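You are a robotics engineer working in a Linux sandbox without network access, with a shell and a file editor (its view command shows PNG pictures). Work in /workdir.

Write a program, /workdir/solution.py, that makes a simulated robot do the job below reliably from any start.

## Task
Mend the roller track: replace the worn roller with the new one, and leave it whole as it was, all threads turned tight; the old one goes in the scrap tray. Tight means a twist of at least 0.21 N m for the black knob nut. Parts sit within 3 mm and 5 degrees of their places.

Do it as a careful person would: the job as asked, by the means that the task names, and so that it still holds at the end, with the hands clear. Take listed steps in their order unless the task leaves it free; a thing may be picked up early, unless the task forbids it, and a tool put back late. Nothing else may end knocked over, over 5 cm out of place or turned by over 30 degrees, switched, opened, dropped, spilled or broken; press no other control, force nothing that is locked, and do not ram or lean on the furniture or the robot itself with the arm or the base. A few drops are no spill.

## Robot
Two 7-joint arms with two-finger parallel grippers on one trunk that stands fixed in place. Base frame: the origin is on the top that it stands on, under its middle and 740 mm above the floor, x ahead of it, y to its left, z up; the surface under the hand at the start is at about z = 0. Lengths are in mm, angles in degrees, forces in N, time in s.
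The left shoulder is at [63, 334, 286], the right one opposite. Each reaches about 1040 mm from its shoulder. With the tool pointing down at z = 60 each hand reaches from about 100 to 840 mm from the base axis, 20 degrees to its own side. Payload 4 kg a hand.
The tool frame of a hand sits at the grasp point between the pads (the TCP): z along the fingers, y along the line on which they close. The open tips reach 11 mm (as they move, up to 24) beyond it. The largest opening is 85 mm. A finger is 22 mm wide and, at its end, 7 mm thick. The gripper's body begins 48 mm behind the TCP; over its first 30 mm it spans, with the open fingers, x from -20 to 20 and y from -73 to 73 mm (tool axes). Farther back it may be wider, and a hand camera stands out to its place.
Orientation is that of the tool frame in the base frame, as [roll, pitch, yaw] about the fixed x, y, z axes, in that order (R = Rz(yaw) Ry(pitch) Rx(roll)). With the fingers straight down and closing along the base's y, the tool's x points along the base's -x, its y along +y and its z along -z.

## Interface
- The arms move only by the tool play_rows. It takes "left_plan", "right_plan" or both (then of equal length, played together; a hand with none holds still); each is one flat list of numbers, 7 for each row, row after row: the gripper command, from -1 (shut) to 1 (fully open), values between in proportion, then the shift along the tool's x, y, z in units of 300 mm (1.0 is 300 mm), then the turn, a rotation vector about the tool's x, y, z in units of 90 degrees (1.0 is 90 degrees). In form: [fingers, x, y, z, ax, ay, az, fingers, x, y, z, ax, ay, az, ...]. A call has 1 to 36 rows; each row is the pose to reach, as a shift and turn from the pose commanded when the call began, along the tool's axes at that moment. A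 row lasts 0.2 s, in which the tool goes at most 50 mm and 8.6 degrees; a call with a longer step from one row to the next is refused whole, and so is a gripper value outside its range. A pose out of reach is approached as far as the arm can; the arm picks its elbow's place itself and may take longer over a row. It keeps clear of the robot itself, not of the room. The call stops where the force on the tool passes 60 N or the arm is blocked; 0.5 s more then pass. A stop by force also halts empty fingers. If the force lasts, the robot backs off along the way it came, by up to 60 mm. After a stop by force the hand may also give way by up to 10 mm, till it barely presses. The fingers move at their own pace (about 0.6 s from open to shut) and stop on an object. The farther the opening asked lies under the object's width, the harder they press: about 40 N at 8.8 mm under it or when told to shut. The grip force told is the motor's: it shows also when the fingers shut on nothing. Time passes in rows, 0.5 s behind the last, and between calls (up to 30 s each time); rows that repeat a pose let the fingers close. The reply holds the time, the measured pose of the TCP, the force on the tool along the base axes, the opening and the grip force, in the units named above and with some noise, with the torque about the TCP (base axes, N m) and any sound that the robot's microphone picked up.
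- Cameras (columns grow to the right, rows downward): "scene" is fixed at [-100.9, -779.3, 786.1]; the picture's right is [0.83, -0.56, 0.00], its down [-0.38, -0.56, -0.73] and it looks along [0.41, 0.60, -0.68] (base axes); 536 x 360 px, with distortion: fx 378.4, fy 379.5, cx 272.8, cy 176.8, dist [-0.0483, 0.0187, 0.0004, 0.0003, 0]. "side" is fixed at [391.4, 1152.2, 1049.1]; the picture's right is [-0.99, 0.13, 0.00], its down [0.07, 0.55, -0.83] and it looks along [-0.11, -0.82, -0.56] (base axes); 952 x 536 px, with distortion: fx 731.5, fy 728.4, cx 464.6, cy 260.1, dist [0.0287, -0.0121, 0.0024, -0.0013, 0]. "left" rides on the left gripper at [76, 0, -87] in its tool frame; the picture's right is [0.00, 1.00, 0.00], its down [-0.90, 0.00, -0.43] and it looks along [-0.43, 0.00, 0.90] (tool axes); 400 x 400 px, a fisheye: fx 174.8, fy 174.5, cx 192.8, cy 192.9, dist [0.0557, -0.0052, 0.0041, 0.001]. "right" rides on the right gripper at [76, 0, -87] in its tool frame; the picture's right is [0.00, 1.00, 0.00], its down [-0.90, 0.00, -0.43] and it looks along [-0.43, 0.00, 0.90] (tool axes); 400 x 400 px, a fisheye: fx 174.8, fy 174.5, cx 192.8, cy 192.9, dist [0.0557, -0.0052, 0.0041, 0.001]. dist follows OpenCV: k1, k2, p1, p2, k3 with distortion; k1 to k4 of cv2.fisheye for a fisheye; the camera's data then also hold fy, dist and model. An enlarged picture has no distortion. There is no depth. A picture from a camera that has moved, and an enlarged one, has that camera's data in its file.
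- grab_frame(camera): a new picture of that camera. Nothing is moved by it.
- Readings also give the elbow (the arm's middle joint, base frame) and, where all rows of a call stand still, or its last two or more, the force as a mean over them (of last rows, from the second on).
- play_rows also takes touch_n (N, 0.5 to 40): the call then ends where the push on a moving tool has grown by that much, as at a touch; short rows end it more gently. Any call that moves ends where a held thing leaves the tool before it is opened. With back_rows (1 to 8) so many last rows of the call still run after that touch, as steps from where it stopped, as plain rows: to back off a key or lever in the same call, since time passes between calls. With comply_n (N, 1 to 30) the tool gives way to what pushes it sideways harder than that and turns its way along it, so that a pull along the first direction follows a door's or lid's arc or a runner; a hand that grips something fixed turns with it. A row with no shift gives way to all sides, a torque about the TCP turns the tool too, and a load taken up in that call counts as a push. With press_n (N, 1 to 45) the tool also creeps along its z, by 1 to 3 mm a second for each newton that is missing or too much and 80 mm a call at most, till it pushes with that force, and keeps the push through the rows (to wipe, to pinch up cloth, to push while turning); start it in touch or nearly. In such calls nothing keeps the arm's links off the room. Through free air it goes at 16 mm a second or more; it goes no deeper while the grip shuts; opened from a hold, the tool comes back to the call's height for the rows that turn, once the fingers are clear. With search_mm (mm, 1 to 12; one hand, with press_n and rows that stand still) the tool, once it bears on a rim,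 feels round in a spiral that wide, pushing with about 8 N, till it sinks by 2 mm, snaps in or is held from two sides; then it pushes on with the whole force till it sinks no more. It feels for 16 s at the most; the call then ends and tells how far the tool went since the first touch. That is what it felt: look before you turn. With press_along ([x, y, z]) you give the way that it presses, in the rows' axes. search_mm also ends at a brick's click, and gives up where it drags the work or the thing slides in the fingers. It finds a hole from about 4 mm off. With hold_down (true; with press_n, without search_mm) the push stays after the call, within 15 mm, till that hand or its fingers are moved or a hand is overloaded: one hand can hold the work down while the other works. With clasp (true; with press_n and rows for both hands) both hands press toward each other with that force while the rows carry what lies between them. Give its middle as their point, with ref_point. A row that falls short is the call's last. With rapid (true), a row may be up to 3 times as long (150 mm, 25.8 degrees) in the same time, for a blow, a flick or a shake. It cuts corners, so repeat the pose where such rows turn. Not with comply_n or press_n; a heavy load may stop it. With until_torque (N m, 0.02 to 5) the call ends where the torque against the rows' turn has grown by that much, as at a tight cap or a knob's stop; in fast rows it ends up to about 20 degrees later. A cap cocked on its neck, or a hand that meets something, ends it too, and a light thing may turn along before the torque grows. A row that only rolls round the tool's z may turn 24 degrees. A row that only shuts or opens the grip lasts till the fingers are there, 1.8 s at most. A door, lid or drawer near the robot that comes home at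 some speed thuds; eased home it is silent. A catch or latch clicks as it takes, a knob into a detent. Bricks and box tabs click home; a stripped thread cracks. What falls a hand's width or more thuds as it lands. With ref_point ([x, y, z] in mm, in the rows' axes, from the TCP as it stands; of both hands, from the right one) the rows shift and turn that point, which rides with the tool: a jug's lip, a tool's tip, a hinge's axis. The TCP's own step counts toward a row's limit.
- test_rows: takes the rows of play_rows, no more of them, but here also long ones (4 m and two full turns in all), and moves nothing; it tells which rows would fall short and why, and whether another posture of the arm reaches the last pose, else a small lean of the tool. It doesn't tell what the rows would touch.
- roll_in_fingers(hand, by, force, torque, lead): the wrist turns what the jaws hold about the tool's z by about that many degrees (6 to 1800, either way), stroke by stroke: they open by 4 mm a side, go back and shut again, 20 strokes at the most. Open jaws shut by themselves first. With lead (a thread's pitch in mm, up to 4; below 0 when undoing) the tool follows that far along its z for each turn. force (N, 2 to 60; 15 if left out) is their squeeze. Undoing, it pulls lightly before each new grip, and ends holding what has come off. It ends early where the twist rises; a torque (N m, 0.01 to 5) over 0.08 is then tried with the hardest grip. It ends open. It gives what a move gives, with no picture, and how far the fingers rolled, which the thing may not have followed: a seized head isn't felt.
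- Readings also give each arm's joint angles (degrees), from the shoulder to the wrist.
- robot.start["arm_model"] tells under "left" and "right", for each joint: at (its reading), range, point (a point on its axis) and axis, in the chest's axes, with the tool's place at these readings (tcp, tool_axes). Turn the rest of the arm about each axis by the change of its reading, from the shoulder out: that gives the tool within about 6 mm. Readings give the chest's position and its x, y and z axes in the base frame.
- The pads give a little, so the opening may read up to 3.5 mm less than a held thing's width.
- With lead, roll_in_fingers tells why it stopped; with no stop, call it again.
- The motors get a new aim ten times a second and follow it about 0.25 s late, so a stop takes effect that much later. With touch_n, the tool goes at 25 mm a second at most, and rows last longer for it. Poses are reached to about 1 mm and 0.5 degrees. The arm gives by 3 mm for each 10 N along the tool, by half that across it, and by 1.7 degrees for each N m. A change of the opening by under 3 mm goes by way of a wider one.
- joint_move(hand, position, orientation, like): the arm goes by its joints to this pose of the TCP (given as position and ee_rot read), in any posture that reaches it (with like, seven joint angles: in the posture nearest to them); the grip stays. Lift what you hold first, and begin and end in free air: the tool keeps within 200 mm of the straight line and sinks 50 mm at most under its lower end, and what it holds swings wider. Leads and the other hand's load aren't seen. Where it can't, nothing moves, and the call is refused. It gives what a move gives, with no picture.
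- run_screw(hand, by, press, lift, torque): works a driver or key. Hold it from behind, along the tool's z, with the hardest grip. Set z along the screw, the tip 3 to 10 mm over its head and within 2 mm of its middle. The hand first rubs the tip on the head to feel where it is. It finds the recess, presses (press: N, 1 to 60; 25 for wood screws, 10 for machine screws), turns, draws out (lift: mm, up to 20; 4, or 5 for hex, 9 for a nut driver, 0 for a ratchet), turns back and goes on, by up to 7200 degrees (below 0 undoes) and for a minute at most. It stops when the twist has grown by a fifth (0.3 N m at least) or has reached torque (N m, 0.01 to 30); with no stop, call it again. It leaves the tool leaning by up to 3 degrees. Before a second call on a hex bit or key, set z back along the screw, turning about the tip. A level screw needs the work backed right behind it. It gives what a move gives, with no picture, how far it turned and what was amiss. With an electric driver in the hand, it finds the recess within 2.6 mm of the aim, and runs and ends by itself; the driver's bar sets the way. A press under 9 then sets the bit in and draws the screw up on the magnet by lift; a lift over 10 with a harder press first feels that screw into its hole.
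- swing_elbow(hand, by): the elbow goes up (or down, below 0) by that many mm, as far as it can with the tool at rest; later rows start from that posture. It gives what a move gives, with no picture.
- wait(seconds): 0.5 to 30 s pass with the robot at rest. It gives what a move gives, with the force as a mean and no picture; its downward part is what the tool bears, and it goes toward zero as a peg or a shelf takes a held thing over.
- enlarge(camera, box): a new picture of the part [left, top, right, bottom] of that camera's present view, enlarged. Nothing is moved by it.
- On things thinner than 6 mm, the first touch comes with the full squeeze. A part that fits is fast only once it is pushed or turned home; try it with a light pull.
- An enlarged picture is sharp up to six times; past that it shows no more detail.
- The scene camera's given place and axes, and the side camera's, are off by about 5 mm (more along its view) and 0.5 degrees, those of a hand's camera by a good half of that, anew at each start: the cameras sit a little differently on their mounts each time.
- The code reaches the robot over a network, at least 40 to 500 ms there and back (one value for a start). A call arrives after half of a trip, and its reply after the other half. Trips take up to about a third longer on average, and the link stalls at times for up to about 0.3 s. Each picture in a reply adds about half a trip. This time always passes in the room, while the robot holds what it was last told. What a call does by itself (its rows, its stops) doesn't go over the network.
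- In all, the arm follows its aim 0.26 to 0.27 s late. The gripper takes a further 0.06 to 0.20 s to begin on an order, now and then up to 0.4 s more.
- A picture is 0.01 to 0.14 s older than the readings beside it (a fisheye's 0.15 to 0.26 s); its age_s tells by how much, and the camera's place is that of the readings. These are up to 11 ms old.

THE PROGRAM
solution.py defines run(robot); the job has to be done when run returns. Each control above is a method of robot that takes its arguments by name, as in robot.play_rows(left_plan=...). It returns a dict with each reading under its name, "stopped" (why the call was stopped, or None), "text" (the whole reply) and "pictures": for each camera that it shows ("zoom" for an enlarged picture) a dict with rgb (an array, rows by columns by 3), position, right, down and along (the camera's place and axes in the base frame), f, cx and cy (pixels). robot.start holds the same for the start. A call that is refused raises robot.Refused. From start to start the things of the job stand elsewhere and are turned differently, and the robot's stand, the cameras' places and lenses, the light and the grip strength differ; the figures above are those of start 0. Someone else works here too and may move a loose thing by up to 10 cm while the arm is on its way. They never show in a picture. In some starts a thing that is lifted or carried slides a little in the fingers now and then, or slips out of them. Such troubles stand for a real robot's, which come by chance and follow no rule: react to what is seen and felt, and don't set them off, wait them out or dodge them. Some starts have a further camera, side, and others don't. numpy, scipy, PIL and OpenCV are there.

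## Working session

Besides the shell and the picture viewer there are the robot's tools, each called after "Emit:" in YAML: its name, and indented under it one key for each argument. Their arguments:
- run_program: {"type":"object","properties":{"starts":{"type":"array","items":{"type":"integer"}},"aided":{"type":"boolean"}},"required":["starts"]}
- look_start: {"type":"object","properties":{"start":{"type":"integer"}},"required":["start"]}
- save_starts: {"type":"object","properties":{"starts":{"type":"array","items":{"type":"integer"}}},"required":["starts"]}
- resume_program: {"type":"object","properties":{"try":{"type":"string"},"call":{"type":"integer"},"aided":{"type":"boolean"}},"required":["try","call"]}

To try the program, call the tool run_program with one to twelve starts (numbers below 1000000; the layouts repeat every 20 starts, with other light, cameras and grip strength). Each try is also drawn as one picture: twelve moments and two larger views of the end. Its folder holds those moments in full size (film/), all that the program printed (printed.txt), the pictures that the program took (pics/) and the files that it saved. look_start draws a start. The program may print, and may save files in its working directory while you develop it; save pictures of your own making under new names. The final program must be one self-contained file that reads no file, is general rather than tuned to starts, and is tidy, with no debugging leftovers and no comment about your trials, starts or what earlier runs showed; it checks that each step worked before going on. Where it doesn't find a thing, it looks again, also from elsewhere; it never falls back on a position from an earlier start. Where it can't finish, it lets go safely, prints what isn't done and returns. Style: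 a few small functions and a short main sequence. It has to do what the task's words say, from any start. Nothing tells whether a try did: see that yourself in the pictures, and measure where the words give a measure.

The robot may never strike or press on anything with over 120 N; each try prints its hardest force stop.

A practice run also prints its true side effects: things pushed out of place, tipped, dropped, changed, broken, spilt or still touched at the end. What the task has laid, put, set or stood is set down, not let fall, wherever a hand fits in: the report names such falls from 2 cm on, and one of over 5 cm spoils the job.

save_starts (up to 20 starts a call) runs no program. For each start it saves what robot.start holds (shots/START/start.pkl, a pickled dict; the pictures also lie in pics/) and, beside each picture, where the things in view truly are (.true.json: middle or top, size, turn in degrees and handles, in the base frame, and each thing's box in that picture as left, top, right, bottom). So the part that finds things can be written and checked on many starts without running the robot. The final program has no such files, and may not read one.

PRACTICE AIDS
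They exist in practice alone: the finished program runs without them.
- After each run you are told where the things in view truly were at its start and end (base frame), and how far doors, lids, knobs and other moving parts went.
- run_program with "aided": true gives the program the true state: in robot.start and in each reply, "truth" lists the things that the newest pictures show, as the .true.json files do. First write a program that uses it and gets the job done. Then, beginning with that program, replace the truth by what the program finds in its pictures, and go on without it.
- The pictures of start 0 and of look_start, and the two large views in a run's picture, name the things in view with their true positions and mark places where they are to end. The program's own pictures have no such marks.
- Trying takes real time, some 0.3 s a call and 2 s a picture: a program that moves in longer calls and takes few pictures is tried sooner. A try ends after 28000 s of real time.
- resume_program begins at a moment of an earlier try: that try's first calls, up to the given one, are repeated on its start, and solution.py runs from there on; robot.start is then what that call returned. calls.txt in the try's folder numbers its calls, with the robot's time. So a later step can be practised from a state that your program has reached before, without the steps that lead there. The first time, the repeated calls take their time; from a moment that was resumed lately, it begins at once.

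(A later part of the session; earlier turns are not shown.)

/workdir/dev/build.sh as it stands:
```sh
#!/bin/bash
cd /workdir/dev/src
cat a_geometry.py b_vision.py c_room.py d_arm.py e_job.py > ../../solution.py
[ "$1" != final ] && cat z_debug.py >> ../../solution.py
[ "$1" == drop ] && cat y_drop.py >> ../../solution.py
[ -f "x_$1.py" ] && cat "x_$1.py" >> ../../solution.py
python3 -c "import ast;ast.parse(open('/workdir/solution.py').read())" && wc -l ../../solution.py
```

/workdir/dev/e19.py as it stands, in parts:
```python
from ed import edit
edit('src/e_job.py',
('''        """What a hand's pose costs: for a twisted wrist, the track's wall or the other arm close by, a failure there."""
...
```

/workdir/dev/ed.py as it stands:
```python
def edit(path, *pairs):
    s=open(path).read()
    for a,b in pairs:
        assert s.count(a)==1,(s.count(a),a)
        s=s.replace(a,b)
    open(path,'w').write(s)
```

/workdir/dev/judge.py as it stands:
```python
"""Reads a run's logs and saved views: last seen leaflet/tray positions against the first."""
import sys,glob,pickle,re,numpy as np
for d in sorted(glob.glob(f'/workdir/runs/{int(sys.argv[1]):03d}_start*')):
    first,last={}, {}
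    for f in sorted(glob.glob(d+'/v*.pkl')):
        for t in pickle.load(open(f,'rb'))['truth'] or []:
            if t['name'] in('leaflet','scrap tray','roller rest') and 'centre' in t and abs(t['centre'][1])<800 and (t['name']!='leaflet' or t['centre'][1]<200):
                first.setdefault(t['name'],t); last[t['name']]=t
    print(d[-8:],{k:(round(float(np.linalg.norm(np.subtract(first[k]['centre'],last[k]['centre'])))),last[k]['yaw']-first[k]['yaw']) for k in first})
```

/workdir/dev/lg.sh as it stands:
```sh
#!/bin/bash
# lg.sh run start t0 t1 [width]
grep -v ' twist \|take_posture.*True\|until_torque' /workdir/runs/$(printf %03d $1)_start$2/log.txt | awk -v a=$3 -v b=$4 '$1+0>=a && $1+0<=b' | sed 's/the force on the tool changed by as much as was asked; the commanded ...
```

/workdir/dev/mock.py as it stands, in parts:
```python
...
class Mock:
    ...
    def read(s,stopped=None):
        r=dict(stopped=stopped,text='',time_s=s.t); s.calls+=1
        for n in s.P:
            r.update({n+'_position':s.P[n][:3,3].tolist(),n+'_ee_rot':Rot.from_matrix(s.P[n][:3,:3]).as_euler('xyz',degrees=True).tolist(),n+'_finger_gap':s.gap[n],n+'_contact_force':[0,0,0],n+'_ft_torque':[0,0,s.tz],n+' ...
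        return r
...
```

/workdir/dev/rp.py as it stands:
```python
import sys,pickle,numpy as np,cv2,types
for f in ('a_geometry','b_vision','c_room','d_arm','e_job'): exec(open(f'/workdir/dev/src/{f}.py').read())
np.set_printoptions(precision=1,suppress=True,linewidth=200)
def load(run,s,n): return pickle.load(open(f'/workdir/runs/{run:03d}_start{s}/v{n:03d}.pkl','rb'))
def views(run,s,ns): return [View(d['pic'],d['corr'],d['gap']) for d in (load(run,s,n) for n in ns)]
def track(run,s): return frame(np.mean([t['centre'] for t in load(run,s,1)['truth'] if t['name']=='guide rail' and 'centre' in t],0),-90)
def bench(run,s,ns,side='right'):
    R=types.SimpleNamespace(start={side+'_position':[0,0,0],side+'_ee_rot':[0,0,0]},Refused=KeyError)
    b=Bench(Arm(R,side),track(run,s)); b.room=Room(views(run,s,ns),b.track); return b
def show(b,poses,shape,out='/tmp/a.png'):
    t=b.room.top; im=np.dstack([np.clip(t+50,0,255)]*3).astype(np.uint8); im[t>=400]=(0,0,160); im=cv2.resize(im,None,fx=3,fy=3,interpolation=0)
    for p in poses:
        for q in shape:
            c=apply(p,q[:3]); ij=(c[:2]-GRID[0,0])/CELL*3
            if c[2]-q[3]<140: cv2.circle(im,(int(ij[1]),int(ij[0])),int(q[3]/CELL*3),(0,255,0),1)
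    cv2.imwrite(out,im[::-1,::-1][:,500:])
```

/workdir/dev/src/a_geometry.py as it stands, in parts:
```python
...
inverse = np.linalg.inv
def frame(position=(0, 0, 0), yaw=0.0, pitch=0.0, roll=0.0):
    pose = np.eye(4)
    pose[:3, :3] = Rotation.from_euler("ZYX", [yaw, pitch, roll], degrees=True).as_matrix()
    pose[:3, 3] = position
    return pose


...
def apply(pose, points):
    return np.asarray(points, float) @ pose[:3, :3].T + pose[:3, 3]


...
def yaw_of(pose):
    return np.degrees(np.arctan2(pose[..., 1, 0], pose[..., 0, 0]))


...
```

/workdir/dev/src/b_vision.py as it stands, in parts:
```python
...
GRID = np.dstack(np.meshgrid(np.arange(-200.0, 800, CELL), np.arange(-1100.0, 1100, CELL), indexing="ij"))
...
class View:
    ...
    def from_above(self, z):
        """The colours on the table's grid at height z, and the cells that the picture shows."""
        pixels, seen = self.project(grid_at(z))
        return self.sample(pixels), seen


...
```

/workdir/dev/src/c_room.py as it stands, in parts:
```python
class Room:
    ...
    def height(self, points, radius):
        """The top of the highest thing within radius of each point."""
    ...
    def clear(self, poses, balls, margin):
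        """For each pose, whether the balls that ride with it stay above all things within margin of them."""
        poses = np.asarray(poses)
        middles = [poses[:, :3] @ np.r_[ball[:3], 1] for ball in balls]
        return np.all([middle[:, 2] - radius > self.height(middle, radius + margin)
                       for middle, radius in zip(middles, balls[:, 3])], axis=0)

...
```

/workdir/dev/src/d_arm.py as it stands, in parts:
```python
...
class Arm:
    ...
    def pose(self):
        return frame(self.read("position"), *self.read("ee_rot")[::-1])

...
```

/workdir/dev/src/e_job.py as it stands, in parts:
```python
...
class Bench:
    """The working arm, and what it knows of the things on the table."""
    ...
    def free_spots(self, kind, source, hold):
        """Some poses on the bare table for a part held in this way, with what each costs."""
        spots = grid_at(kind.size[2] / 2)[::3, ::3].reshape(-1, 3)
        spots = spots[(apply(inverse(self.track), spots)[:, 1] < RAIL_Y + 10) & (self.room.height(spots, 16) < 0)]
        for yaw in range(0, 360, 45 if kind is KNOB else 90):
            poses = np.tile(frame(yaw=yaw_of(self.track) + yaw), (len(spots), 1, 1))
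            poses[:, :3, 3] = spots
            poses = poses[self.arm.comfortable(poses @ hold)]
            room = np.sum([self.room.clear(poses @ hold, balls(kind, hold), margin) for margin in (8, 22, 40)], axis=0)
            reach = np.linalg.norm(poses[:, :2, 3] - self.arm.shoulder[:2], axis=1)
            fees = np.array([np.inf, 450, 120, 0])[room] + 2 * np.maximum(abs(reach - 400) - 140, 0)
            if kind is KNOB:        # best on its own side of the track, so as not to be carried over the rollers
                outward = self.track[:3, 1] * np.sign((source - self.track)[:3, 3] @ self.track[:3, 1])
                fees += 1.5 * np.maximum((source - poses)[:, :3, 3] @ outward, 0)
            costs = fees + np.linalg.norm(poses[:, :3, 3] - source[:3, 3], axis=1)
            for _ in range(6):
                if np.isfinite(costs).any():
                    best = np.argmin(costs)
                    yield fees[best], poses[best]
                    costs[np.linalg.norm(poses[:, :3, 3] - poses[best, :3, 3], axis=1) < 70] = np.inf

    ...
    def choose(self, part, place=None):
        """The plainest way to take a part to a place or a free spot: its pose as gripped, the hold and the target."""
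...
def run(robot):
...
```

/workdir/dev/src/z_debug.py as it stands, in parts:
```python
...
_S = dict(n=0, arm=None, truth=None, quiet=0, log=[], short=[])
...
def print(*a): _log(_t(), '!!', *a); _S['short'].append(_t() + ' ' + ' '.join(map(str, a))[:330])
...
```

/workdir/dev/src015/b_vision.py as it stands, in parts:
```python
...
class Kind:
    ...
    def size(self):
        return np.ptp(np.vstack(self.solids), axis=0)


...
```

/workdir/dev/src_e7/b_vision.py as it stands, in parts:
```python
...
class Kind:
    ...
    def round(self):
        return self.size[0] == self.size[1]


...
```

Emit:
run_program:
  starts: [715,722,723,726,735,736,738,724,734,755,746,756]
  aided: true

```text
start 715: the program ran to its end; ended at 960 s after 325 calls; force stops 0; side effects: none; picture: runs/044_start715/film.png
truly, at the start (base frame, mm): roller middle [290.0, 115.0, 36.0], turned -90.0 degrees; roller middle [290.0, 65.0, 36.0], turned -90.0 degrees; roller middle [290.0, 15.0, 36.0], turned -90.0 degrees; roller middle [290.0, -35.0, 36.0], turned -90.0 degrees; roller middle [290.0, 248.0, 28.0], turned -119.0 degrees; roller middle [290.0, -135.0, 36.0], turned -90.0 degrees; guide rail middle [222.0, -10.0, 54.0], turned -90.0 degrees; guide rail middle [358.0, -10.0, 54.0], turned -90.0 degrees; black knob nut middle [222.0, -10.0, 70.0], turned -90.0 degrees; black knob nut middle [358.0, -10.0, 70.0], turned -90.0 degrees; worn roller middle [290.0, -85.0, 36.0], turned -90.0 degrees; scrap tray top [300.0, -310.0, 4.0], turned -90.0 degrees; leaflet middle [541.0, 88.0, 133.0], turned -97.0 degrees; scrap tray middle [300.0, -310.0, 18.0], turned -90.0 degrees; roller rest middle [291.0, 248.0, 17.0], turned -119.0 degrees
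truly, at the end (base frame, mm): roller middle [290.0, 115.0, 36.0], turned -90.0 degrees; roller middle [290.0, 65.0, 36.0], turned -90.0 degrees; roller middle [290.0, 15.0, 36.0], turned -90.0 degrees; roller middle [290.0, -35.0, 36.0], turned -90.0 degrees; roller middle [290.0, -84.0, 36.0], turned -90.0 degrees; roller middle [290.0, -135.0, 36.0], turned -90.0 degrees; guide rail middle [223.0, -11.0, 54.0], turned -90.0 degrees; guide rail middle [358.0, -9.0, 54.0], turned -90.0 degrees; black knob nut middle [222.0, -10.0, 69.0], turned -87.0 degrees; black knob nut middle [358.0, -10.0, 69.0], turned 10.0 degrees; worn roller middle [302.0, -309.0, 18.0], turned -90.0 degrees; scrap tray top [300.0, -310.0, 4.0], turned -90.0 degrees; roller rest middle [291.0, 248.0, 17.0], turned -119.0 degrees; leaflet middle [541.0, 88.0, 133.0], turned -97.0 degrees; scrap tray middle [300.0, -310.0, 18.0], turned -90.0 degrees; thumb nut middle [225.0, 595.0, 8.0], turned -90.0 degrees
 
END  960.1 searches 3

start 722: the program ran to its end; ended at 957 s after 336 calls; force stops 0; side effects: none; picture: runs/044_start722/film.png
truly, at the start (base frame, mm): roller middle [290.0, 115.0, 36.0], turned -90.0 degrees; roller middle [290.0, 65.0, 36.0], turned -90.0 degrees; roller middle [290.0, 15.0, 36.0], turned -90.0 degrees; roller middle [290.0, -35.0, 36.0], turned -90.0 degrees; roller middle [359.0, 240.0, 28.0], turned -124.0 degrees; roller middle [290.0, -135.0, 36.0], turned -90.0 degrees; guide rail middle [222.0, -10.0, 54.0], turned -90.0 degrees; guide rail middle [358.0, -10.0, 54.0], turned -90.0 degrees; black knob nut middle [222.0, -10.0, 70.0], turned -90.0 degrees; black knob nut middle [358.0, -10.0, 70.0], turned -90.0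 degrees; worn roller middle [290.0, -85.0, 36.0], turned -90.0 degrees; scrap tray top [300.0, -310.0, 4.0], turned -90.0 degrees; leaflet middle [560.0, -121.0, 133.0], turned -98.0 degrees; roller rest middle [360.0, 240.0, 17.0], turned -124.0 degrees; scrap tray middle [300.0, -310.0, 18.0], turned -90.0 degrees; signal lamp middle [370.0, 520.0, 45.0], turned -90.0 degrees
truly, at the end (base frame, mm): roller middle [290.0, 115.0, 36.0], turned -90.0 degrees; roller middle [290.0, 65.0, 36.0], turned -90.0 degrees; roller middle [290.0, 15.0, 36.0], turned -90.0 degrees; roller middle [290.0, -35.0, 36.0], turned -90.0 degrees; roller middle [290.0, -86.0, 36.0], turned -90.0 degrees; roller middle [290.0, -135.0, 36.0], turned -90.0 degrees; guide rail middle [222.0, -9.0, 54.0], turned -90.0 degrees; guide rail middle [358.0, -9.0, 54.0], turned -90.0 degrees; black knob nut middle [222.0, -10.0, 69.0], turned -83.0 degrees; black knob nut middle [358.0, -10.0, 69.0], turned -4.0 degrees; worn roller middle [300.0, -313.0, 18.0], turned -91.0 degrees; scrap tray top [300.0, -310.0, 4.0], turned -90.0 degrees; roller rest middle [359.0, 240.0, 17.0], turned -124.0 degrees; leaflet middle [560.0, -121.0, 133.0], turned -98.0 degrees; scrap tray middle [300.0, -310.0, 18.0], turned -90.0 degrees; thumb nut middle [225.0, 595.0, 8.0], turned -90.0 degrees
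 557.5 Trouble: the near rail is not in the fingers. 
END  956.9 searches 3

start 723: the program ran to its end; ended at 942 s after 314 calls; force stops 0; side effects: none; picture: runs/044_start723/film.png
truly, at the start (base frame, mm): roller middle [240.0, 65.0, 36.0], turned -90.0 degrees; roller middle [240.0, 15.0, 36.0], turned -90.0 degrees; roller middle [240.0, -35.0, 36.0], turned -90.0 degrees; roller middle [240.0, -85.0, 36.0], turned -90.0 degrees; roller middle [129.0, 192.0, 28.0], turned -61.0 degrees; roller middle [240.0, -185.0, 36.0], turned -90.0 degrees; guide rail middle [172.0, -60.0, 54.0], turned -90.0 degrees; guide rail middle [308.0, -60.0, 54.0], turned -90.0 degrees; black knob nut middle [172.0, -60.0, 70.0], turned -90.0 degrees; black knob nut middle [308.0, -60.0, 70.0], turned -90.0 degrees; worn roller middle [240.0, -135.0, 36.0], turned -90.0 degrees; scrap tray top [250.0, -360.0, 4.0], turned -90.0 degrees; leaflet middle [482.0, -10.0, 133.0], turned -87.0 degrees; scrap tray middle [250.0, -360.0, 18.0], turned -90.0 degrees
truly, at the end (base frame, mm): roller middle [240.0, 65.0, 36.0], turned -90.0 degrees; roller middle [240.0, 15.0, 36.0], turned -90.0 degrees; roller middle [240.0, -35.0, 36.0], turned -90.0 degrees; roller middle [240.0, -85.0, 36.0], turned -90.0 degrees; roller middle [240.0, -135.0, 36.0], turned -90.0 degrees; roller middle [240.0, -185.0, 36.0], turned -90.0 degrees; guide rail middle [172.0, -61.0, 54.0], turned -90.0 degrees; guide rail middle [308.0, -61.0, 54.0], turned -90.0 degrees; black knob nut middle [172.0, -60.0, 69.0], turned -174.0 degrees; black knob nut middle [308.0, -60.0, 69.0], turned -114.0 degrees; worn roller middle [253.0, -360.0, 18.0], turned -91.0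 degrees; scrap tray top [250.0, -360.0, 4.0], turned -90.0 degrees; leaflet middle [482.0, -10.0, 133.0], turned -87.0 degrees; roller rest middle [129.0, 192.0, 17.0], turned -61.0 degrees; scrap tray middle [250.0, -360.0, 18.0], turned -90.0 degrees; contact head middle [320.0, 570.0, 29.0], turned -90.0 degrees
 
END  942.1 searches 0

start 726: the program ran to its end; ended at 955 s after 316 calls; force stops 0; side effects: none; picture: runs/044_start726/film.png
truly, at the start (base frame, mm): roller middle [290.0, 115.0, 36.0], turned -90.0 degrees; roller middle [290.0, 65.0, 36.0], turned -90.0 degrees; roller middle [290.0, 15.0, 36.0], turned -90.0 degrees; roller middle [290.0, -35.0, 36.0], turned -90.0 degrees; roller middle [206.0, 275.0, 28.0], turned -72.0 degrees; roller middle [290.0, -135.0, 36.0], turned -90.0 degrees; guide rail middle [222.0, -10.0, 54.0], turned -90.0 degrees; guide rail middle [358.0, -10.0, 54.0], turned -90.0 degrees; black knob nut middle [222.0, -10.0, 70.0], turned -90.0 degrees; black knob nut middle [358.0, -10.0, 70.0], turned -90.0 degrees; worn roller middle [290.0, -85.0, 36.0], turned -90.0 degrees; scrap tray top [300.0, -310.0, 4.0], turned -90.0 degrees; leaflet middle [501.0, 21.0, 133.0], turned -90.0 degrees; roller rest middle [206.0, 276.0, 17.0], turned -72.0 degrees; scrap tray middle [300.0, -310.0, 18.0], turned -90.0 degrees; signal lamp middle [370.0, 520.0, 45.0], turned -90.0 degrees
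truly, at the end (base frame, mm): roller middle [290.0, 115.0, 36.0], turned -90.0 degrees; roller middle [290.0, 65.0, 36.0], turned -90.0 degrees; roller middle [290.0, 15.0, 36.0], turned -90.0 degrees; roller middle [290.0, -35.0, 36.0], turned -90.0 degrees; roller middle [290.0, -85.0, 36.0], turned -90.0 degrees; roller middle [290.0, -135.0, 36.0], turned -90.0 degrees; guide rail middle [222.0, -9.0, 54.0], turned -90.0 degrees; guide rail middle [358.0, -10.0, 54.0], turned -90.0 degrees; black knob nut middle [222.0, -10.0, 69.0], turned -79.0 degrees; black knob nut middle [358.0, -10.0, 69.0], turned -5.0 degrees; worn roller middle [302.0, -313.0, 18.0], turned -90.0 degrees; scrap tray top [300.0, -310.0, 4.0], turned -90.0 degrees; leaflet middle [501.0, 21.0, 133.0], turned -90.0 degrees; roller rest middle [206.0, 276.0, 17.0], turned -72.0 degrees; scrap tray middle [300.0, -310.0, 18.0], turned -90.0 degrees; thumb nut middle [225.0, 595.0, 8.0], turned -90.0 degrees
 
END  954.9 searches 1

start 735: the program ran to its end; ended at 1015 s after 337 calls; force stops 0; side effects: none; picture: runs/044_start735/film.png
truly, at the start (base frame, mm): roller middle [290.0, 115.0, 36.0], turned -90.0 degrees; roller middle [290.0, 65.0, 36.0], turned -90.0 degrees; roller middle [290.0, 15.0, 36.0], turned -90.0 degrees; roller middle [290.0, -35.0, 36.0], turned -90.0 degrees; roller middle [290.0, 248.0, 28.0], turned -119.0 degrees; roller middle [290.0, -135.0, 36.0], turned -90.0 degrees; guide rail middle [222.0, -10.0, 54.0], turned -90.0 degrees; guide rail middle [358.0, -10.0, 54.0], turned -90.0 degrees; black knob nut middle [222.0, -10.0, 70.0], turned -90.0 degrees; black knob nut middle [358.0, -10.0, 70.0], turned -90.0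 degrees; worn roller middle [290.0, -85.0, 36.0], turned -90.0 degrees; scrap tray top [300.0, -310.0, 4.0], turned -90.0 degrees; leaflet middle [541.0, 88.0, 133.0], turned -97.0 degrees; roller rest middle [291.0, 248.0, 17.0], turned -119.0 degrees; scrap tray middle [300.0, -310.0, 18.0], turned -90.0 degrees; signal lamp middle [370.0, 520.0, 45.0], turned -90.0 degrees
truly, at the end (base frame, mm): roller middle [290.0, 115.0, 36.0], turned -90.0 degrees; roller middle [290.0, 65.0, 36.0], turned -90.0 degrees; roller middle [290.0, 15.0, 36.0], turned -90.0 degrees; roller middle [290.0, -35.0, 36.0], turned -90.0 degrees; roller middle [289.0, -86.0, 36.0], turned -90.0 degrees; roller middle [290.0, -135.0, 36.0], turned -90.0 degrees; guide rail middle [221.0, -11.0, 54.0], turned -90.0 degrees; guide rail middle [358.0, -10.0, 54.0], turned -90.0 degrees; black knob nut middle [222.0, -10.0, 69.0], turned -120.0 degrees; black knob nut middle [358.0, -10.0, 69.0], turned -17.0 degrees; worn roller middle [300.0, -309.0, 18.0], turned -90.0 degrees; scrap tray top [300.0, -310.0, 4.0], turned -90.0 degrees; roller rest middle [290.0, 247.0, 17.0], turned -119.0 degrees; leaflet middle [541.0, 88.0, 133.0], turned -97.0 degrees; scrap tray middle [300.0, -310.0, 18.0], turned -90.0 degrees; thumb nut middle [225.0, 595.0, 8.0], turned -90.0 degrees
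 628.5 Trouble: the far knob is not in the fingers. 
END 1015.1 searches 3

start 736: the program ran to its end; ended at 1077 s after 318 calls; force stops 0; side effects: none; picture: runs/044_start736/film.png
truly, at the start (base frame, mm): roller middle [240.0, 65.0, 36.0], turned -90.0 degrees; roller middle [240.0, 15.0, 36.0], turned -90.0 degrees; roller middle [240.0, -35.0, 36.0], turned -90.0 degrees; roller middle [240.0, -85.0, 36.0], turned -90.0 degrees; roller middle [132.0, 214.0, 28.0], turned -89.0 degrees; roller middle [240.0, -185.0, 36.0], turned -90.0 degrees; guide rail middle [172.0, -60.0, 54.0], turned -90.0 degrees; guide rail middle [308.0, -60.0, 54.0], turned -90.0 degrees; black knob nut middle [172.0, -60.0, 70.0], turned -90.0 degrees; black knob nut middle [308.0, -60.0, 70.0], turned -90.0 degrees; worn roller middle [240.0, -135.0, 36.0], turned -90.0 degrees; scrap tray top [250.0, -360.0, 4.0], turned -90.0 degrees; scrap tray middle [250.0, -360.0, 18.0], turned -90.0 degrees; leaflet middle [518.0, -63.0, 133.0], turned -85.0 degrees
truly, at the end (base frame, mm): roller middle [240.0, 65.0, 36.0], turned -90.0 degrees; roller middle [240.0, 15.0, 36.0], turned -90.0 degrees; roller middle [240.0, -35.0, 36.0], turned -90.0 degrees; roller middle [240.0, -85.0, 36.0], turned -90.0 degrees; roller middle [241.0, -134.0, 36.0], turned -90.0 degrees; roller middle [240.0, -185.0, 36.0], turned -90.0 degrees; guide rail middle [172.0, -60.0, 54.0], turned -90.0 degrees; guide rail middle [308.0, -59.0, 54.0], turned -90.0 degrees; black knob nut middle [172.0, -60.0, 69.0], turned -107.0 degrees; black knob nut middle [308.0, -60.0, 69.0], turned 166.0 degrees; worn roller middle [252.0, -363.0, 18.0], turned -90.0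 degrees; scrap tray top [250.0, -360.0, 4.0], turned -90.0 degrees; roller rest middle [132.0, 214.0, 17.0], turned -89.0 degrees; leaflet middle [518.0, -63.0, 133.0], turned -85.0 degrees; scrap tray middle [250.0, -360.0, 18.0], turned -90.0 degrees; contact head middle [320.0, 570.0, 29.0], turned -90.0 degrees
 
END 1076.3 searches 1

start 738: the program ran to its end; ended at 959 s after 317 calls; force stops 0; side effects: none; picture: runs/044_start738/film.png
truly, at the start (base frame, mm): roller middle [290.0, 115.0, 36.0], turned -90.0 degrees; roller middle [290.0, 65.0, 36.0], turned -90.0 degrees; roller middle [290.0, 15.0, 36.0], turned -90.0 degrees; roller middle [290.0, -35.0, 36.0], turned -90.0 degrees; roller middle [251.0, 301.0, 28.0], turned -58.0 degrees; roller middle [290.0, -135.0, 36.0], turned -90.0 degrees; guide rail middle [222.0, -10.0, 54.0], turned -90.0 degrees; guide rail middle [358.0, -10.0, 54.0], turned -90.0 degrees; black knob nut middle [222.0, -10.0, 70.0], turned -90.0 degrees; black knob nut middle [358.0, -10.0, 70.0], turned -90.0 degrees; worn roller middle [290.0, -85.0, 36.0], turned -90.0 degrees; scrap tray top [146.0, -83.0, 4.0], turned -179.0 degrees; roller rest middle [250.0, 301.0, 17.0], turned -58.0 degrees; leaflet middle [575.0, 25.0, 133.0], turned -80.0 degrees; signal lamp middle [370.0, 520.0, 45.0], turned -90.0 degrees; scrap tray middle [146.0, -83.0, 18.0], turned -179.0 degrees
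truly, at the end (base frame, mm): roller middle [290.0, 115.0, 36.0], turned -90.0 degrees; roller middle [290.0, 65.0, 36.0], turned -90.0 degrees; roller middle [290.0, 15.0, 36.0], turned -90.0 degrees; roller middle [290.0, -35.0, 36.0], turned -90.0 degrees; roller middle [290.0, -85.0, 36.0], turned -90.0 degrees; roller middle [290.0, -135.0, 36.0], turned -90.0 degrees; guide rail middle [222.0, -9.0, 54.0], turned -90.0 degrees; guide rail middle [358.0, -9.0, 54.0], turned -90.0 degrees; black knob nut middle [222.0, -10.0, 69.0], turned -93.0 degrees; black knob nut middle [358.0, -10.0, 69.0], turned 5.0 degrees; worn roller middle [148.0, -84.0, 18.0], turned 2.0 degrees; scrap tray top [146.0, -83.0, 4.0], turned -179.0 degrees; scrap tray middle [146.0, -83.0, 18.0], turned -179.0 degrees; leaflet middle [575.0, 25.0, 133.0], turned -80.0 degrees; roller rest middle [251.0, 301.0, 17.0], turned -58.0 degrees; thumb nut middle [225.0, 595.0, 8.0], turned -90.0 degrees
 
END  959.1 searches 2

start 724: the program ran to its end; ended at 1124 s after 378 calls; force stops 0; side effects: none; picture: runs/044_start724/film.png
truly, at the start (base frame, mm): roller middle [240.0, -135.0, 36.0], turned -90.0 degrees; roller middle [240.0, -185.0, 36.0], turned -90.0 degrees; roller middle [240.0, -235.0, 36.0], turned -90.0 degrees; roller middle [240.0, -285.0, 36.0], turned -90.0 degrees; roller middle [303.0, 35.0, 28.0], turned -79.0 degrees; roller middle [240.0, -385.0, 36.0], turned -90.0 degrees; guide rail middle [172.0, -260.0, 54.0], turned -90.0 degrees; guide rail middle [308.0, -260.0, 54.0], turned -90.0 degrees; black knob nut middle [172.0, -260.0, 70.0], turned -90.0 degrees; black knob nut middle [308.0, -260.0, 70.0], turned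 -90.0 degrees; worn roller middle [240.0, -335.0, 36.0], turned -90.0 degrees; scrap tray top [250.0, -560.0, 4.0], turned -90.0 degrees; scrap tray middle [250.0, -560.0, 18.0], turned -90.0 degrees; leaflet middle [474.0, -287.0, 133.0], turned -92.0 degrees; roller rest middle [303.0, 36.0, 17.0], turned -79.0 degrees
truly, at the end (base frame, mm): roller middle [240.0, -135.0, 36.0], turned -90.0 degrees; roller middle [240.0, -185.0, 36.0], turned -90.0 degrees; roller middle [240.0, -235.0, 36.0], turned -90.0 degrees; roller middle [240.0, -285.0, 36.0], turned -90.0 degrees; roller middle [241.0, -335.0, 36.0], turned -90.0 degrees; roller middle [240.0, -385.0, 36.0], turned -90.0 degrees; guide rail middle [172.0, -259.0, 54.0], turned -90.0 degrees; guide rail middle [308.0, -260.0, 54.0], turned -90.0 degrees; black knob nut middle [172.0, -260.0, 69.0], turned -25.0 degrees; black knob nut middle [308.0, -260.0, 69.0], turned -109.0 degrees; worn roller middle [250.0, -562.0, 18.0], turned -90.0 degrees; scrap tray top [250.0, -560.0, 4.0], turned -90.0 degrees; leaflet middle [474.0, -287.0, 133.0], turned -92.0 degrees; scrap tray middle [250.0, -560.0, 18.0], turned -90.0 degrees; roller rest middle [302.0, 36.0, 17.0], turned -79.0 degrees
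 666.9 Trouble: the near rail did not come up. 
END 1123.5 searches 3

start 734: the program ran to its end; ended at 1204 s after 377 calls; force stops 0; side effects: none; picture: runs/044_start734/film.png
truly, at the start (base frame, mm): roller middle [240.0, -185.0, 36.0], turned -90.0 degrees; roller middle [240.0, -235.0, 36.0], turned -90.0 degrees; roller middle [240.0, -285.0, 36.0], turned -90.0 degrees; roller middle [240.0, -335.0, 36.0], turned -90.0 degrees; roller middle [338.0, -43.0, 28.0], turned -97.0 degrees; roller middle [240.0, -435.0, 36.0], turned -90.0 degrees; guide rail middle [172.0, -310.0, 54.0], turned -90.0 degrees; guide rail middle [308.0, -310.0, 54.0], turned -90.0 degrees; black knob nut middle [172.0, -310.0, 70.0], turned -90.0 degrees; black knob nut middle [308.0, -310.0, 70.0], turned -90.0 degrees; worn roller middle [240.0, -385.0, 36.0], turned -90.0 degrees; scrap tray top [250.0, -610.0, 4.0], turned -90.0 degrees; leaflet middle [498.0, -330.0, 133.0], turned -91.0 degrees; scrap tray middle [250.0, -610.0, 18.0], turned -90.0 degrees; roller rest middle [338.0, -43.0, 17.0], turned -97.0 degrees
truly, at the end (base frame, mm): roller middle [240.0, -186.0, 36.0], turned -90.0 degrees; roller middle [240.0, -235.0, 36.0], turned -90.0 degrees; roller middle [240.0, -285.0, 36.0], turned -90.0 degrees; roller middle [240.0, -335.0, 36.0], turned -90.0 degrees; roller middle [240.0, -385.0, 36.0], turned -90.0 degrees; roller middle [240.0, -435.0, 36.0], turned -90.0 degrees; guide rail middle [171.0, -311.0, 54.0], turned -90.0 degrees; guide rail middle [308.0, -310.0, 54.0], turned -90.0 degrees; black knob nut middle [172.0, -310.0, 69.0], turned 178.0 degrees; black knob nut middle [308.0, -310.0, 69.0],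 turned -107.0 degrees; worn roller middle [251.0, -607.0, 18.0], turned -90.0 degrees; scrap tray top [250.0, -610.0, 4.0], turned -90.0 degrees; leaflet middle [498.0, -330.0, 133.0], turned -91.0 degrees; scrap tray middle [250.0, -610.0, 18.0], turned -90.0 degrees; roller rest middle [338.0, -43.0, 17.0], turned -97.0 degrees; yellow cell nest middle [225.0, 842.0, 6.0], turned -90.0 degrees
 958.2 Trouble: the near knob is not in the fingers. 
END 1203.5 searches 2

start 755: the program ran to its end; ended at 991 s after 317 calls; force stops 0; side effects: none; picture: runs/044_start755/film.png
truly, at the start (base frame, mm): roller middle [290.0, 115.0, 36.0], turned -90.0 degrees; roller middle [290.0, 65.0, 36.0], turned -90.0 degrees; roller middle [290.0, 15.0, 36.0], turned -90.0 degrees; roller middle [290.0, -35.0, 36.0], turned -90.0 degrees; roller middle [290.0, 248.0, 28.0], turned -119.0 degrees; roller middle [290.0, -135.0, 36.0], turned -90.0 degrees; guide rail middle [222.0, -10.0, 54.0], turned -90.0 degrees; guide rail middle [358.0, -10.0, 54.0], turned -90.0 degrees; black knob nut middle [222.0, -10.0, 70.0], turned -90.0 degrees; black knob nut middle [358.0, -10.0, 70.0], turned -90.0 degrees; worn roller middle [290.0, -85.0, 36.0], turned -90.0 degrees; scrap tray top [300.0, -310.0, 4.0], turned -90.0 degrees; leaflet middle [541.0, 88.0, 133.0], turned -97.0 degrees; scrap tray middle [300.0, -310.0, 18.0], turned -90.0 degrees; roller rest middle [291.0, 248.0, 17.0], turned -119.0 degrees; signal lamp middle [370.0, 520.0, 45.0], turned -90.0 degrees
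truly, at the end (base frame, mm): roller middle [290.0, 115.0, 36.0], turned -90.0 degrees; roller middle [290.0, 65.0, 36.0], turned -90.0 degrees; roller middle [290.0, 15.0, 36.0], turned -90.0 degrees; roller middle [290.0, -35.0, 36.0], turned -90.0 degrees; roller middle [290.0, -84.0, 36.0], turned -90.0 degrees; roller middle [290.0, -135.0, 36.0], turned -90.0 degrees; guide rail middle [221.0, -10.0, 54.0], turned -90.0 degrees; guide rail middle [357.0, -10.0, 54.0], turned -90.0 degrees; black knob nut middle [222.0, -10.0, 69.0], turned -83.0 degrees; black knob nut middle [358.0, -10.0, 69.0], turned -20.0 degrees; worn roller middle [301.0, -310.0, 18.0], turned -90.0 degrees; scrap tray top [300.0, -310.0, 4.0], turned -90.0 degrees; roller rest middle [291.0, 248.0, 17.0], turned -119.0 degrees; leaflet middle [541.0, 88.0, 133.0], turned -97.0 degrees; scrap tray middle [300.0, -310.0, 18.0], turned -90.0 degrees; thumb nut middle [225.0, 595.0, 8.0], turned -90.0 degrees
 
END  991.2 searches 2

start 746: the program ran to its end; ended at 927 s after 323 calls; force stops 0; side effects: none; picture: runs/044_start746/film.png
truly, at the start (base frame, mm): roller middle [290.0, 115.0, 36.0], turned -90.0 degrees; roller middle [290.0, 65.0, 36.0], turned -90.0 degrees; roller middle [290.0, 15.0, 36.0], turned -90.0 degrees; roller middle [290.0, -35.0, 36.0], turned -90.0 degrees; roller middle [206.0, 275.0, 28.0], turned -72.0 degrees; roller middle [290.0, -135.0, 36.0], turned -90.0 degrees; guide rail middle [222.0, -10.0, 54.0], turned -90.0 degrees; guide rail middle [358.0, -10.0, 54.0], turned -90.0 degrees; black knob nut middle [222.0, -10.0, 70.0], turned -90.0 degrees; black knob nut middle [358.0, -10.0, 70.0], turned -90.0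 degrees; worn roller middle [290.0, -85.0, 36.0], turned -90.0 degrees; scrap tray top [300.0, -310.0, 4.0], turned -90.0 degrees; leaflet middle [501.0, 21.0, 133.0], turned -90.0 degrees; scrap tray middle [300.0, -310.0, 18.0], turned -90.0 degrees; roller rest middle [206.0, 276.0, 17.0], turned -72.0 degrees
truly, at the end (base frame, mm): roller middle [290.0, 115.0, 36.0], turned -90.0 degrees; roller middle [290.0, 65.0, 36.0], turned -90.0 degrees; roller middle [290.0, 15.0, 36.0], turned -90.0 degrees; roller middle [290.0, -35.0, 36.0], turned -90.0 degrees; roller middle [290.0, -85.0, 36.0], turned -90.0 degrees; roller middle [290.0, -135.0, 36.0], turned -90.0 degrees; guide rail middle [223.0, -10.0, 54.0], turned -90.0 degrees; guide rail middle [357.0, -10.0, 54.0], turned -90.0 degrees; black knob nut middle [222.0, -10.0, 69.0], turned -107.0 degrees; black knob nut middle [358.0, -10.0, 69.0], turned -34.0 degrees; worn roller middle [301.0, -313.0, 18.0], turned -90.0 degrees; scrap tray top [300.0, -310.0, 4.0], turned -90.0 degrees; leaflet middle [501.0, 21.0, 133.0], turned -90.0 degrees; roller rest middle [206.0, 275.0, 17.0], turned -72.0 degrees; scrap tray middle [300.0, -310.0, 18.0], turned -90.0 degrees; thumb nut middle [225.0, 595.0, 8.0], turned -90.0 degrees
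 397.4 Trouble: the far rail is not in the fingers. 
END  927.4 searches 2

start 756: the program ran to its end; ended at 851 s after 341 calls; force stops 0; side effects: none; picture: runs/044_start756/film.png
truly, at the start (base frame, mm): roller middle [240.0, 65.0, 36.0], turned -90.0 degrees; roller middle [240.0, 15.0, 36.0], turned -90.0 degrees; roller middle [240.0, -35.0, 36.0], turned -90.0 degrees; roller middle [240.0, -85.0, 36.0], turned -90.0 degrees; roller middle [132.0, 214.0, 28.0], turned -88.0 degrees; roller middle [240.0, -185.0, 36.0], turned -90.0 degrees; guide rail middle [172.0, -60.0, 54.0], turned -90.0 degrees; guide rail middle [308.0, -60.0, 54.0], turned -90.0 degrees; black knob nut middle [172.0, -60.0, 70.0], turned -90.0 degrees; black knob nut middle [308.0, -60.0, 70.0], turned -90.0 degrees; worn roller middle [240.0, -135.0, 36.0], turned -90.0 degrees; scrap tray top [250.0, -360.0, 4.0], turned -90.0 degrees; scrap tray middle [250.0, -360.0, 18.0], turned -90.0 degrees; leaflet middle [518.0, -63.0, 133.0], turned -85.0 degrees
truly, at the end (base frame, mm): roller middle [240.0, 65.0, 36.0], turned -90.0 degrees; roller middle [240.0, 15.0, 36.0], turned -90.0 degrees; roller middle [240.0, -35.0, 36.0], turned -90.0 degrees; roller middle [240.0, -85.0, 36.0], turned -90.0 degrees; roller middle [239.0, -136.0, 36.0], turned -90.0 degrees; roller middle [240.0, -185.0, 36.0], turned -90.0 degrees; guide rail middle [304.0, -548.0, 8.0], turned 180.0 degrees; guide rail middle [373.0, 368.0, 8.0], turned 177.0 degrees; black knob nut middle [100.0, 100.0, 8.0], turned -113.0 degrees; black knob nut middle [304.0, 171.0, 8.0], turned -113.0 degrees; worn roller middle [252.0, -358.0, 18.0], turned -90.0 degrees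; scrap tray top [250.0, -360.0, 4.0], turned -90.0 degrees; roller rest middle [132.0, 213.0, 17.0], turned -89.0 degrees; signal lamp middle [320.0, 470.0, 45.0], turned -90.0 degrees; contact head middle [320.0, 570.0, 29.0], turned -90.0 degrees; thumb nut middle [175.0, 545.0, 8.0], turned -90.0 degrees
 511.7 Trouble: the far rail is not in the fingers.
 527.8 Trouble: there is no way to move the far rail.
 575.0 Trouble: there is no way to move the far rail.
 611.9 Trouble: there is no way to move the far rail.
 651.4 Trouble: there is no way to move the far rail.
 690.6 Trouble: there is no way to move the far rail.
 729.9 Trouble: there is no way to move the far rail.
 769.2 Trouble: there is no way to move the far rail.
 808.5 Trouble: there is no way to move the far rail.
 847.9 Trouble: there is no way to move the far rail.
 850.6 Stopped, as a step went wrong again and again. Not done: put in the far rail, put in the near rail, screw on the far knob, screw on the near knob. 
END  850.6 searches 0
```

```bash
cd /workdir/dev; ./lg.sh 44 756 495 530 200 | grep -v unreachable | tail -14; grep -c unreachable ../runs/044_start756/log.txt; python3 judge.py 44
cat > e20.py <<'E'
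from ed import edit
edit('src/e_job.py',
("""            fees = np.array([np.inf, 450, 120, 0])[room] + 2 * np.maximum(abs(reach - 400) - 140, 0)
""","""            fees = np.take([np.inf, 450, 120, 0], room) + np.interp(reach, (0, 260, 540, 715), (520, 0, 0, 1200))
"""))
E
cat > reserve.py <<'E'
"""Planning only: could each laid-aside part still be put back if it lay 100 mm off?"""
import sys,os,copy; sys.argv=sys.argv[:]
import mock; from mock import *
S=mock.S; out=[]
def check(b,part,place):
    ap=b.approach; other=b.arm.shoulder[:2]*(1,-1); bad=[]
    def ok(pose,*legs):
        P=np.array([pose]+[p for l in legs for p in l])
        return all((np.linalg.norm((P@(x,0,z,1))[:,:2]-other,axis=1)>r).all() for x,z,r in((0,-120,140),(0,-300,140),(76,-90,78)))
    b.approach=ok; p0=part.pose
    for a in range(0,360,45):
        part.pose=S.frame((100*np.cos(np.radians(a)),100*np.sin(np.radians(a)),0))@p0
        pts=S.apply(part.pose,np.linspace((-1,0,0),(1,0,0),30)*part.kind.size[0]/2)
        q=S.apply(S.inverse(p0),pts); own=(abs(q[:,0])<part.kind.size[0]/2+25)&(abs(q[:,1])<35)
        if ((b.room.height(pts,8)>0)&~own).any(): continue
        try: b.choose(part,place)
        except S.Unfinished: bad.append(a)
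    part.pose=p0; del b.approach
    out.append(f"{part.name} {p0[:2,3].round().astype(int)} {round(S.yaw_of(p0))} {'BAD %s'%bad if bad else ''}")
pu=S.Bench.pick_up
def pick(b,part,place=None):
    if place is not None and part.pose[2,3]<12: check(b,part,place)
    return pu(b,part,place)
S.Bench.pick_up=pick
for k in sys.argv[1:]:
    os.makedirs(f'/tmp/mock/{k}',exist_ok=True); os.chdir(f'/tmp/mock/{k}'); out.clear()
    m=Mock(int(k)); S._S.update(n=0,log=[],short=[]); S.run(m); print('R',k,' | '.join(out),'leaflet',m.best[0],'high',m.high,flush=True)
E
cat > reserveall.sh <<'E'
cd /workdir/dev
(OMP_NUM_THREADS=1 python3 reserve.py 0 1 2 3 4 5 6 7 8 9 > /tmp/rA.txt 2>&1 &  OMP_NUM_THREADS=1 python3 reserve.py 10 11 12 13 14 15 16 17 18 19 > /tmp/rB.txt 2>&1; wait); cat /tmp/rA.txt /tmp/rB.txt | grep -v '^END' | grep -v '^ *$' | sed 's/  */ /g' | cut -c1-230
E
python3 e20.py; awk 'length>120' src/[a-e]_*; ./build.sh debug; timeout 570 bash reserveall.sh
```

```text
 502.1 choose far rail pick [315.5 304.7 27.5 -0.9 0. -0. ] place [307.3 -60.7 73.5 89.6 0. -0. ] target [307.3 -60.7 54. -90.4 0. 0. ]
 504.8 fit v039 rail guess [315.5 304.7 8. 179.1 0. 0. ] -> [315.1 304.9 8. 179. 0. 0. ] sup 1.00 ('TRUE', [316.0, 305.0, 8.0], 179.0, 0) 
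 504.8 locate rail 1 fits -> [315.1 304.9 8. 179. 0. 0. ] ('TRUE', [316.0, 305.0, 8.0], 179.0, 0)
 510.5 f 19 ['touch_n'] [314.8 304.8 27.4 -1.2 0.1 -0.1] lag [0.3 0.1 0.1] F [-0.1, 0.9, -0.8] Tz -0.01 gap 27.7 0.1 J [ 70 68 6 43 -6 70 -67] 
 511.7 !! Trouble: the far rail is not in the fingers.
 511.7 > recover 
 514.6 > survey {'wide': False}
 527.8 fit v042 rail guess [315.1 304.9 8. 179. 0. 0. ] -> [327.4 369.8 8. 176.8 0. 0. ] sup 0.13 ('TRUE', [373.0, 368.0, 8.0], 177.0, 0) 
 527.8 locate rail 8 fits -> [372.7 367.4 8. 176.9 0. 0. ] ('TRUE', [373.0, 368.0, 8.0], 177.0, 0)
 527.8 > put_in far rail 
 527.8 !! Trouble: there is no way to move the far rail.
 527.8 > recover 
0
start715 {'leaflet': (0, 0.0), 'roller rest': (0, 0.0), 'scrap tray': (0, 0.0)}
start722 {'leaflet': (0, 0.0), 'roller rest': (1, 0.0), 'scrap tray': (0, 0.0)}
start723 {'leaflet': (0, 0.0), 'roller rest': (1, 0.0), 'scrap tray': (0, 0.0)}
start724 {'leaflet': (0, 0.0), 'roller rest': (1, 0.0), 'scrap tray': (0, 0.0)}
start726 {'leaflet': (0, 0.0), 'roller rest': (0, 0.0), 'scrap tray': (0, 0.0)}
start734 {'leaflet': (0, 0.0), 'roller rest': (0, 0.0), 'scrap tray': (0, 0.0)}
start735 {'leaflet': (0, 0.0), 'roller rest': (1, 0.0), 'scrap tray': (0, 0.0)}
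start736 {'leaflet': (0, 0.0), 'roller rest': (0, 0.0), 'scrap tray': (0, 0.0)}
start738 {'scrap tray': (0, 0.0), 'leaflet': (0, 0.0), 'roller rest': (1, 0.0)}
start746 {'leaflet': (0, 0.0), 'roller rest': (1, 0.0), 'scrap tray': (0, 0.0)}
start755 {'leaflet': (0, 0.0), 'roller rest': (0, 0.0), 'scrap tray': (0, 0.0)}
start756 {'leaflet': (0, 0.0), 'roller rest': (1, -1.0), 'scrap tray': (0, 0.0)}
1161 ../../solution.py
R 0 far rail [ 352 -692] -180 BAD [225, 315] | near rail [ 136 -620] 180 | far knob [364 16] 90 | near knob [124 -92] 0 leaflet 40 high 100
R 1 far rail [ 136 -668] -90 | near rail [148 40] -90 | far knob [ 364 -476] 90 | near knob [196 -32] 90 leaflet 57 high 100
R 2 far rail [148 196] 180 | near rail [136 -68] -90 | far knob [ 364 -464] -135 | near knob [136 112] 180 leaflet 60 high 100
R 3 far rail [ 316 -284] 0 | near rail [ 268 -584] 180 BAD [225] | far knob [ 316 -512] -135 | near knob [232 148] 90 leaflet 37 high 100
R 4 far rail [256 148] 180 | near rail [ 88 -692] 180 | far knob [316 -44] 90 | near knob [172 -56] 90 leaflet 31 high 100
R 5 far rail [ 136 -716] -90 | near rail [220 100] 180 BAD [180] | far knob [ 364 -524] 90 | near knob [184 4] 90 leaflet 94 high 100
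R 6 far rail [172 172] -180 | near rail [136 -68] -90 | far knob [ 364 -464] -135 | near knob [136 112] -180 leaflet 33 high 100
R 7 far rail [ 304 -692] 180 BAD [225, 315] | near rail [ 88 -620] 180 | far knob [292 148] 135 | near knob [184 136] 90 leaflet 40 high 100
R 8 far rail [ 304 -668] 180 BAD [270] | near rail [220 184] 180 BAD [180] | far knob [316 52] 180 | near knob [172 112] 90 leaflet 51 high 100
R 9 far rail [304 -20] -180 | near rail [ -8 -728] -90 BAD [225, 270] | far knob [ 292 -152] 135 | near knob [ 52 -596] -45 leaflet 46 high 100
R 10 far rail [ 352 -668] -180 BAD [270] | near rail [148 100] -90 | far knob [ 364 -416] 90 | near knob [124 -92] 0 leaflet 45 high 100
R 11 far rail [ 352 -740] 180 BAD [225] | near rail [ 124 -668] 180 | far knob [352 -20] 135 | near knob [124 88] 90 leaflet 46 high 100
R 12 far rail [ 136 -668] -90 | near rail [160 4] -90 | far knob [364 76] 135 | near knob [220 -32] 90 leaflet 55 high 100
R 13 far rail [304 -20] 0 | near rail [ 88 -764] -90 BAD [225] | far knob [ 316 -176] 90 | near knob [ 52 -596] -45 leaflet 18 high 100
R 14 far rail [112 112] 0 | near rail [ 172 -764] 180 BAD [270] | far knob [316 76] 135 | near knob [160 -20] 45 leaflet 28 high 100
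R 15 far rail [ 364 -212] 0 | near rail [136 -68] -90 | far knob [ 364 -464] -135 | near knob [136 112] 180 leaflet 48 high 100
R 16 far rail [100 148] -180 | near rail [ 316 -548] -180 BAD [225, 315] | far knob [304 148] 90 | near knob [100 100] 135 leaflet 34 high 100
R 17 far rail [ 100 -812] -90 | near rail [ -8 -728] -90 BAD [225, 270] | far knob [ 304 -176] 90 | near knob [ 52 -596] -45 leaflet 51 high 100
R 18 far rail [ 364 -512] -180 BAD [315] | near rail [ 352 -344] -180 | far knob [ 364 -236] 90 | near knob [136 112] -180 leaflet 65 high 100
R 19 far rail [ 28 -764] -90 | near rail [ 136 -608] -90 | far knob [364 -92] 90 | near knob [ 220 -128] 45 leaflet 56 high 100
```

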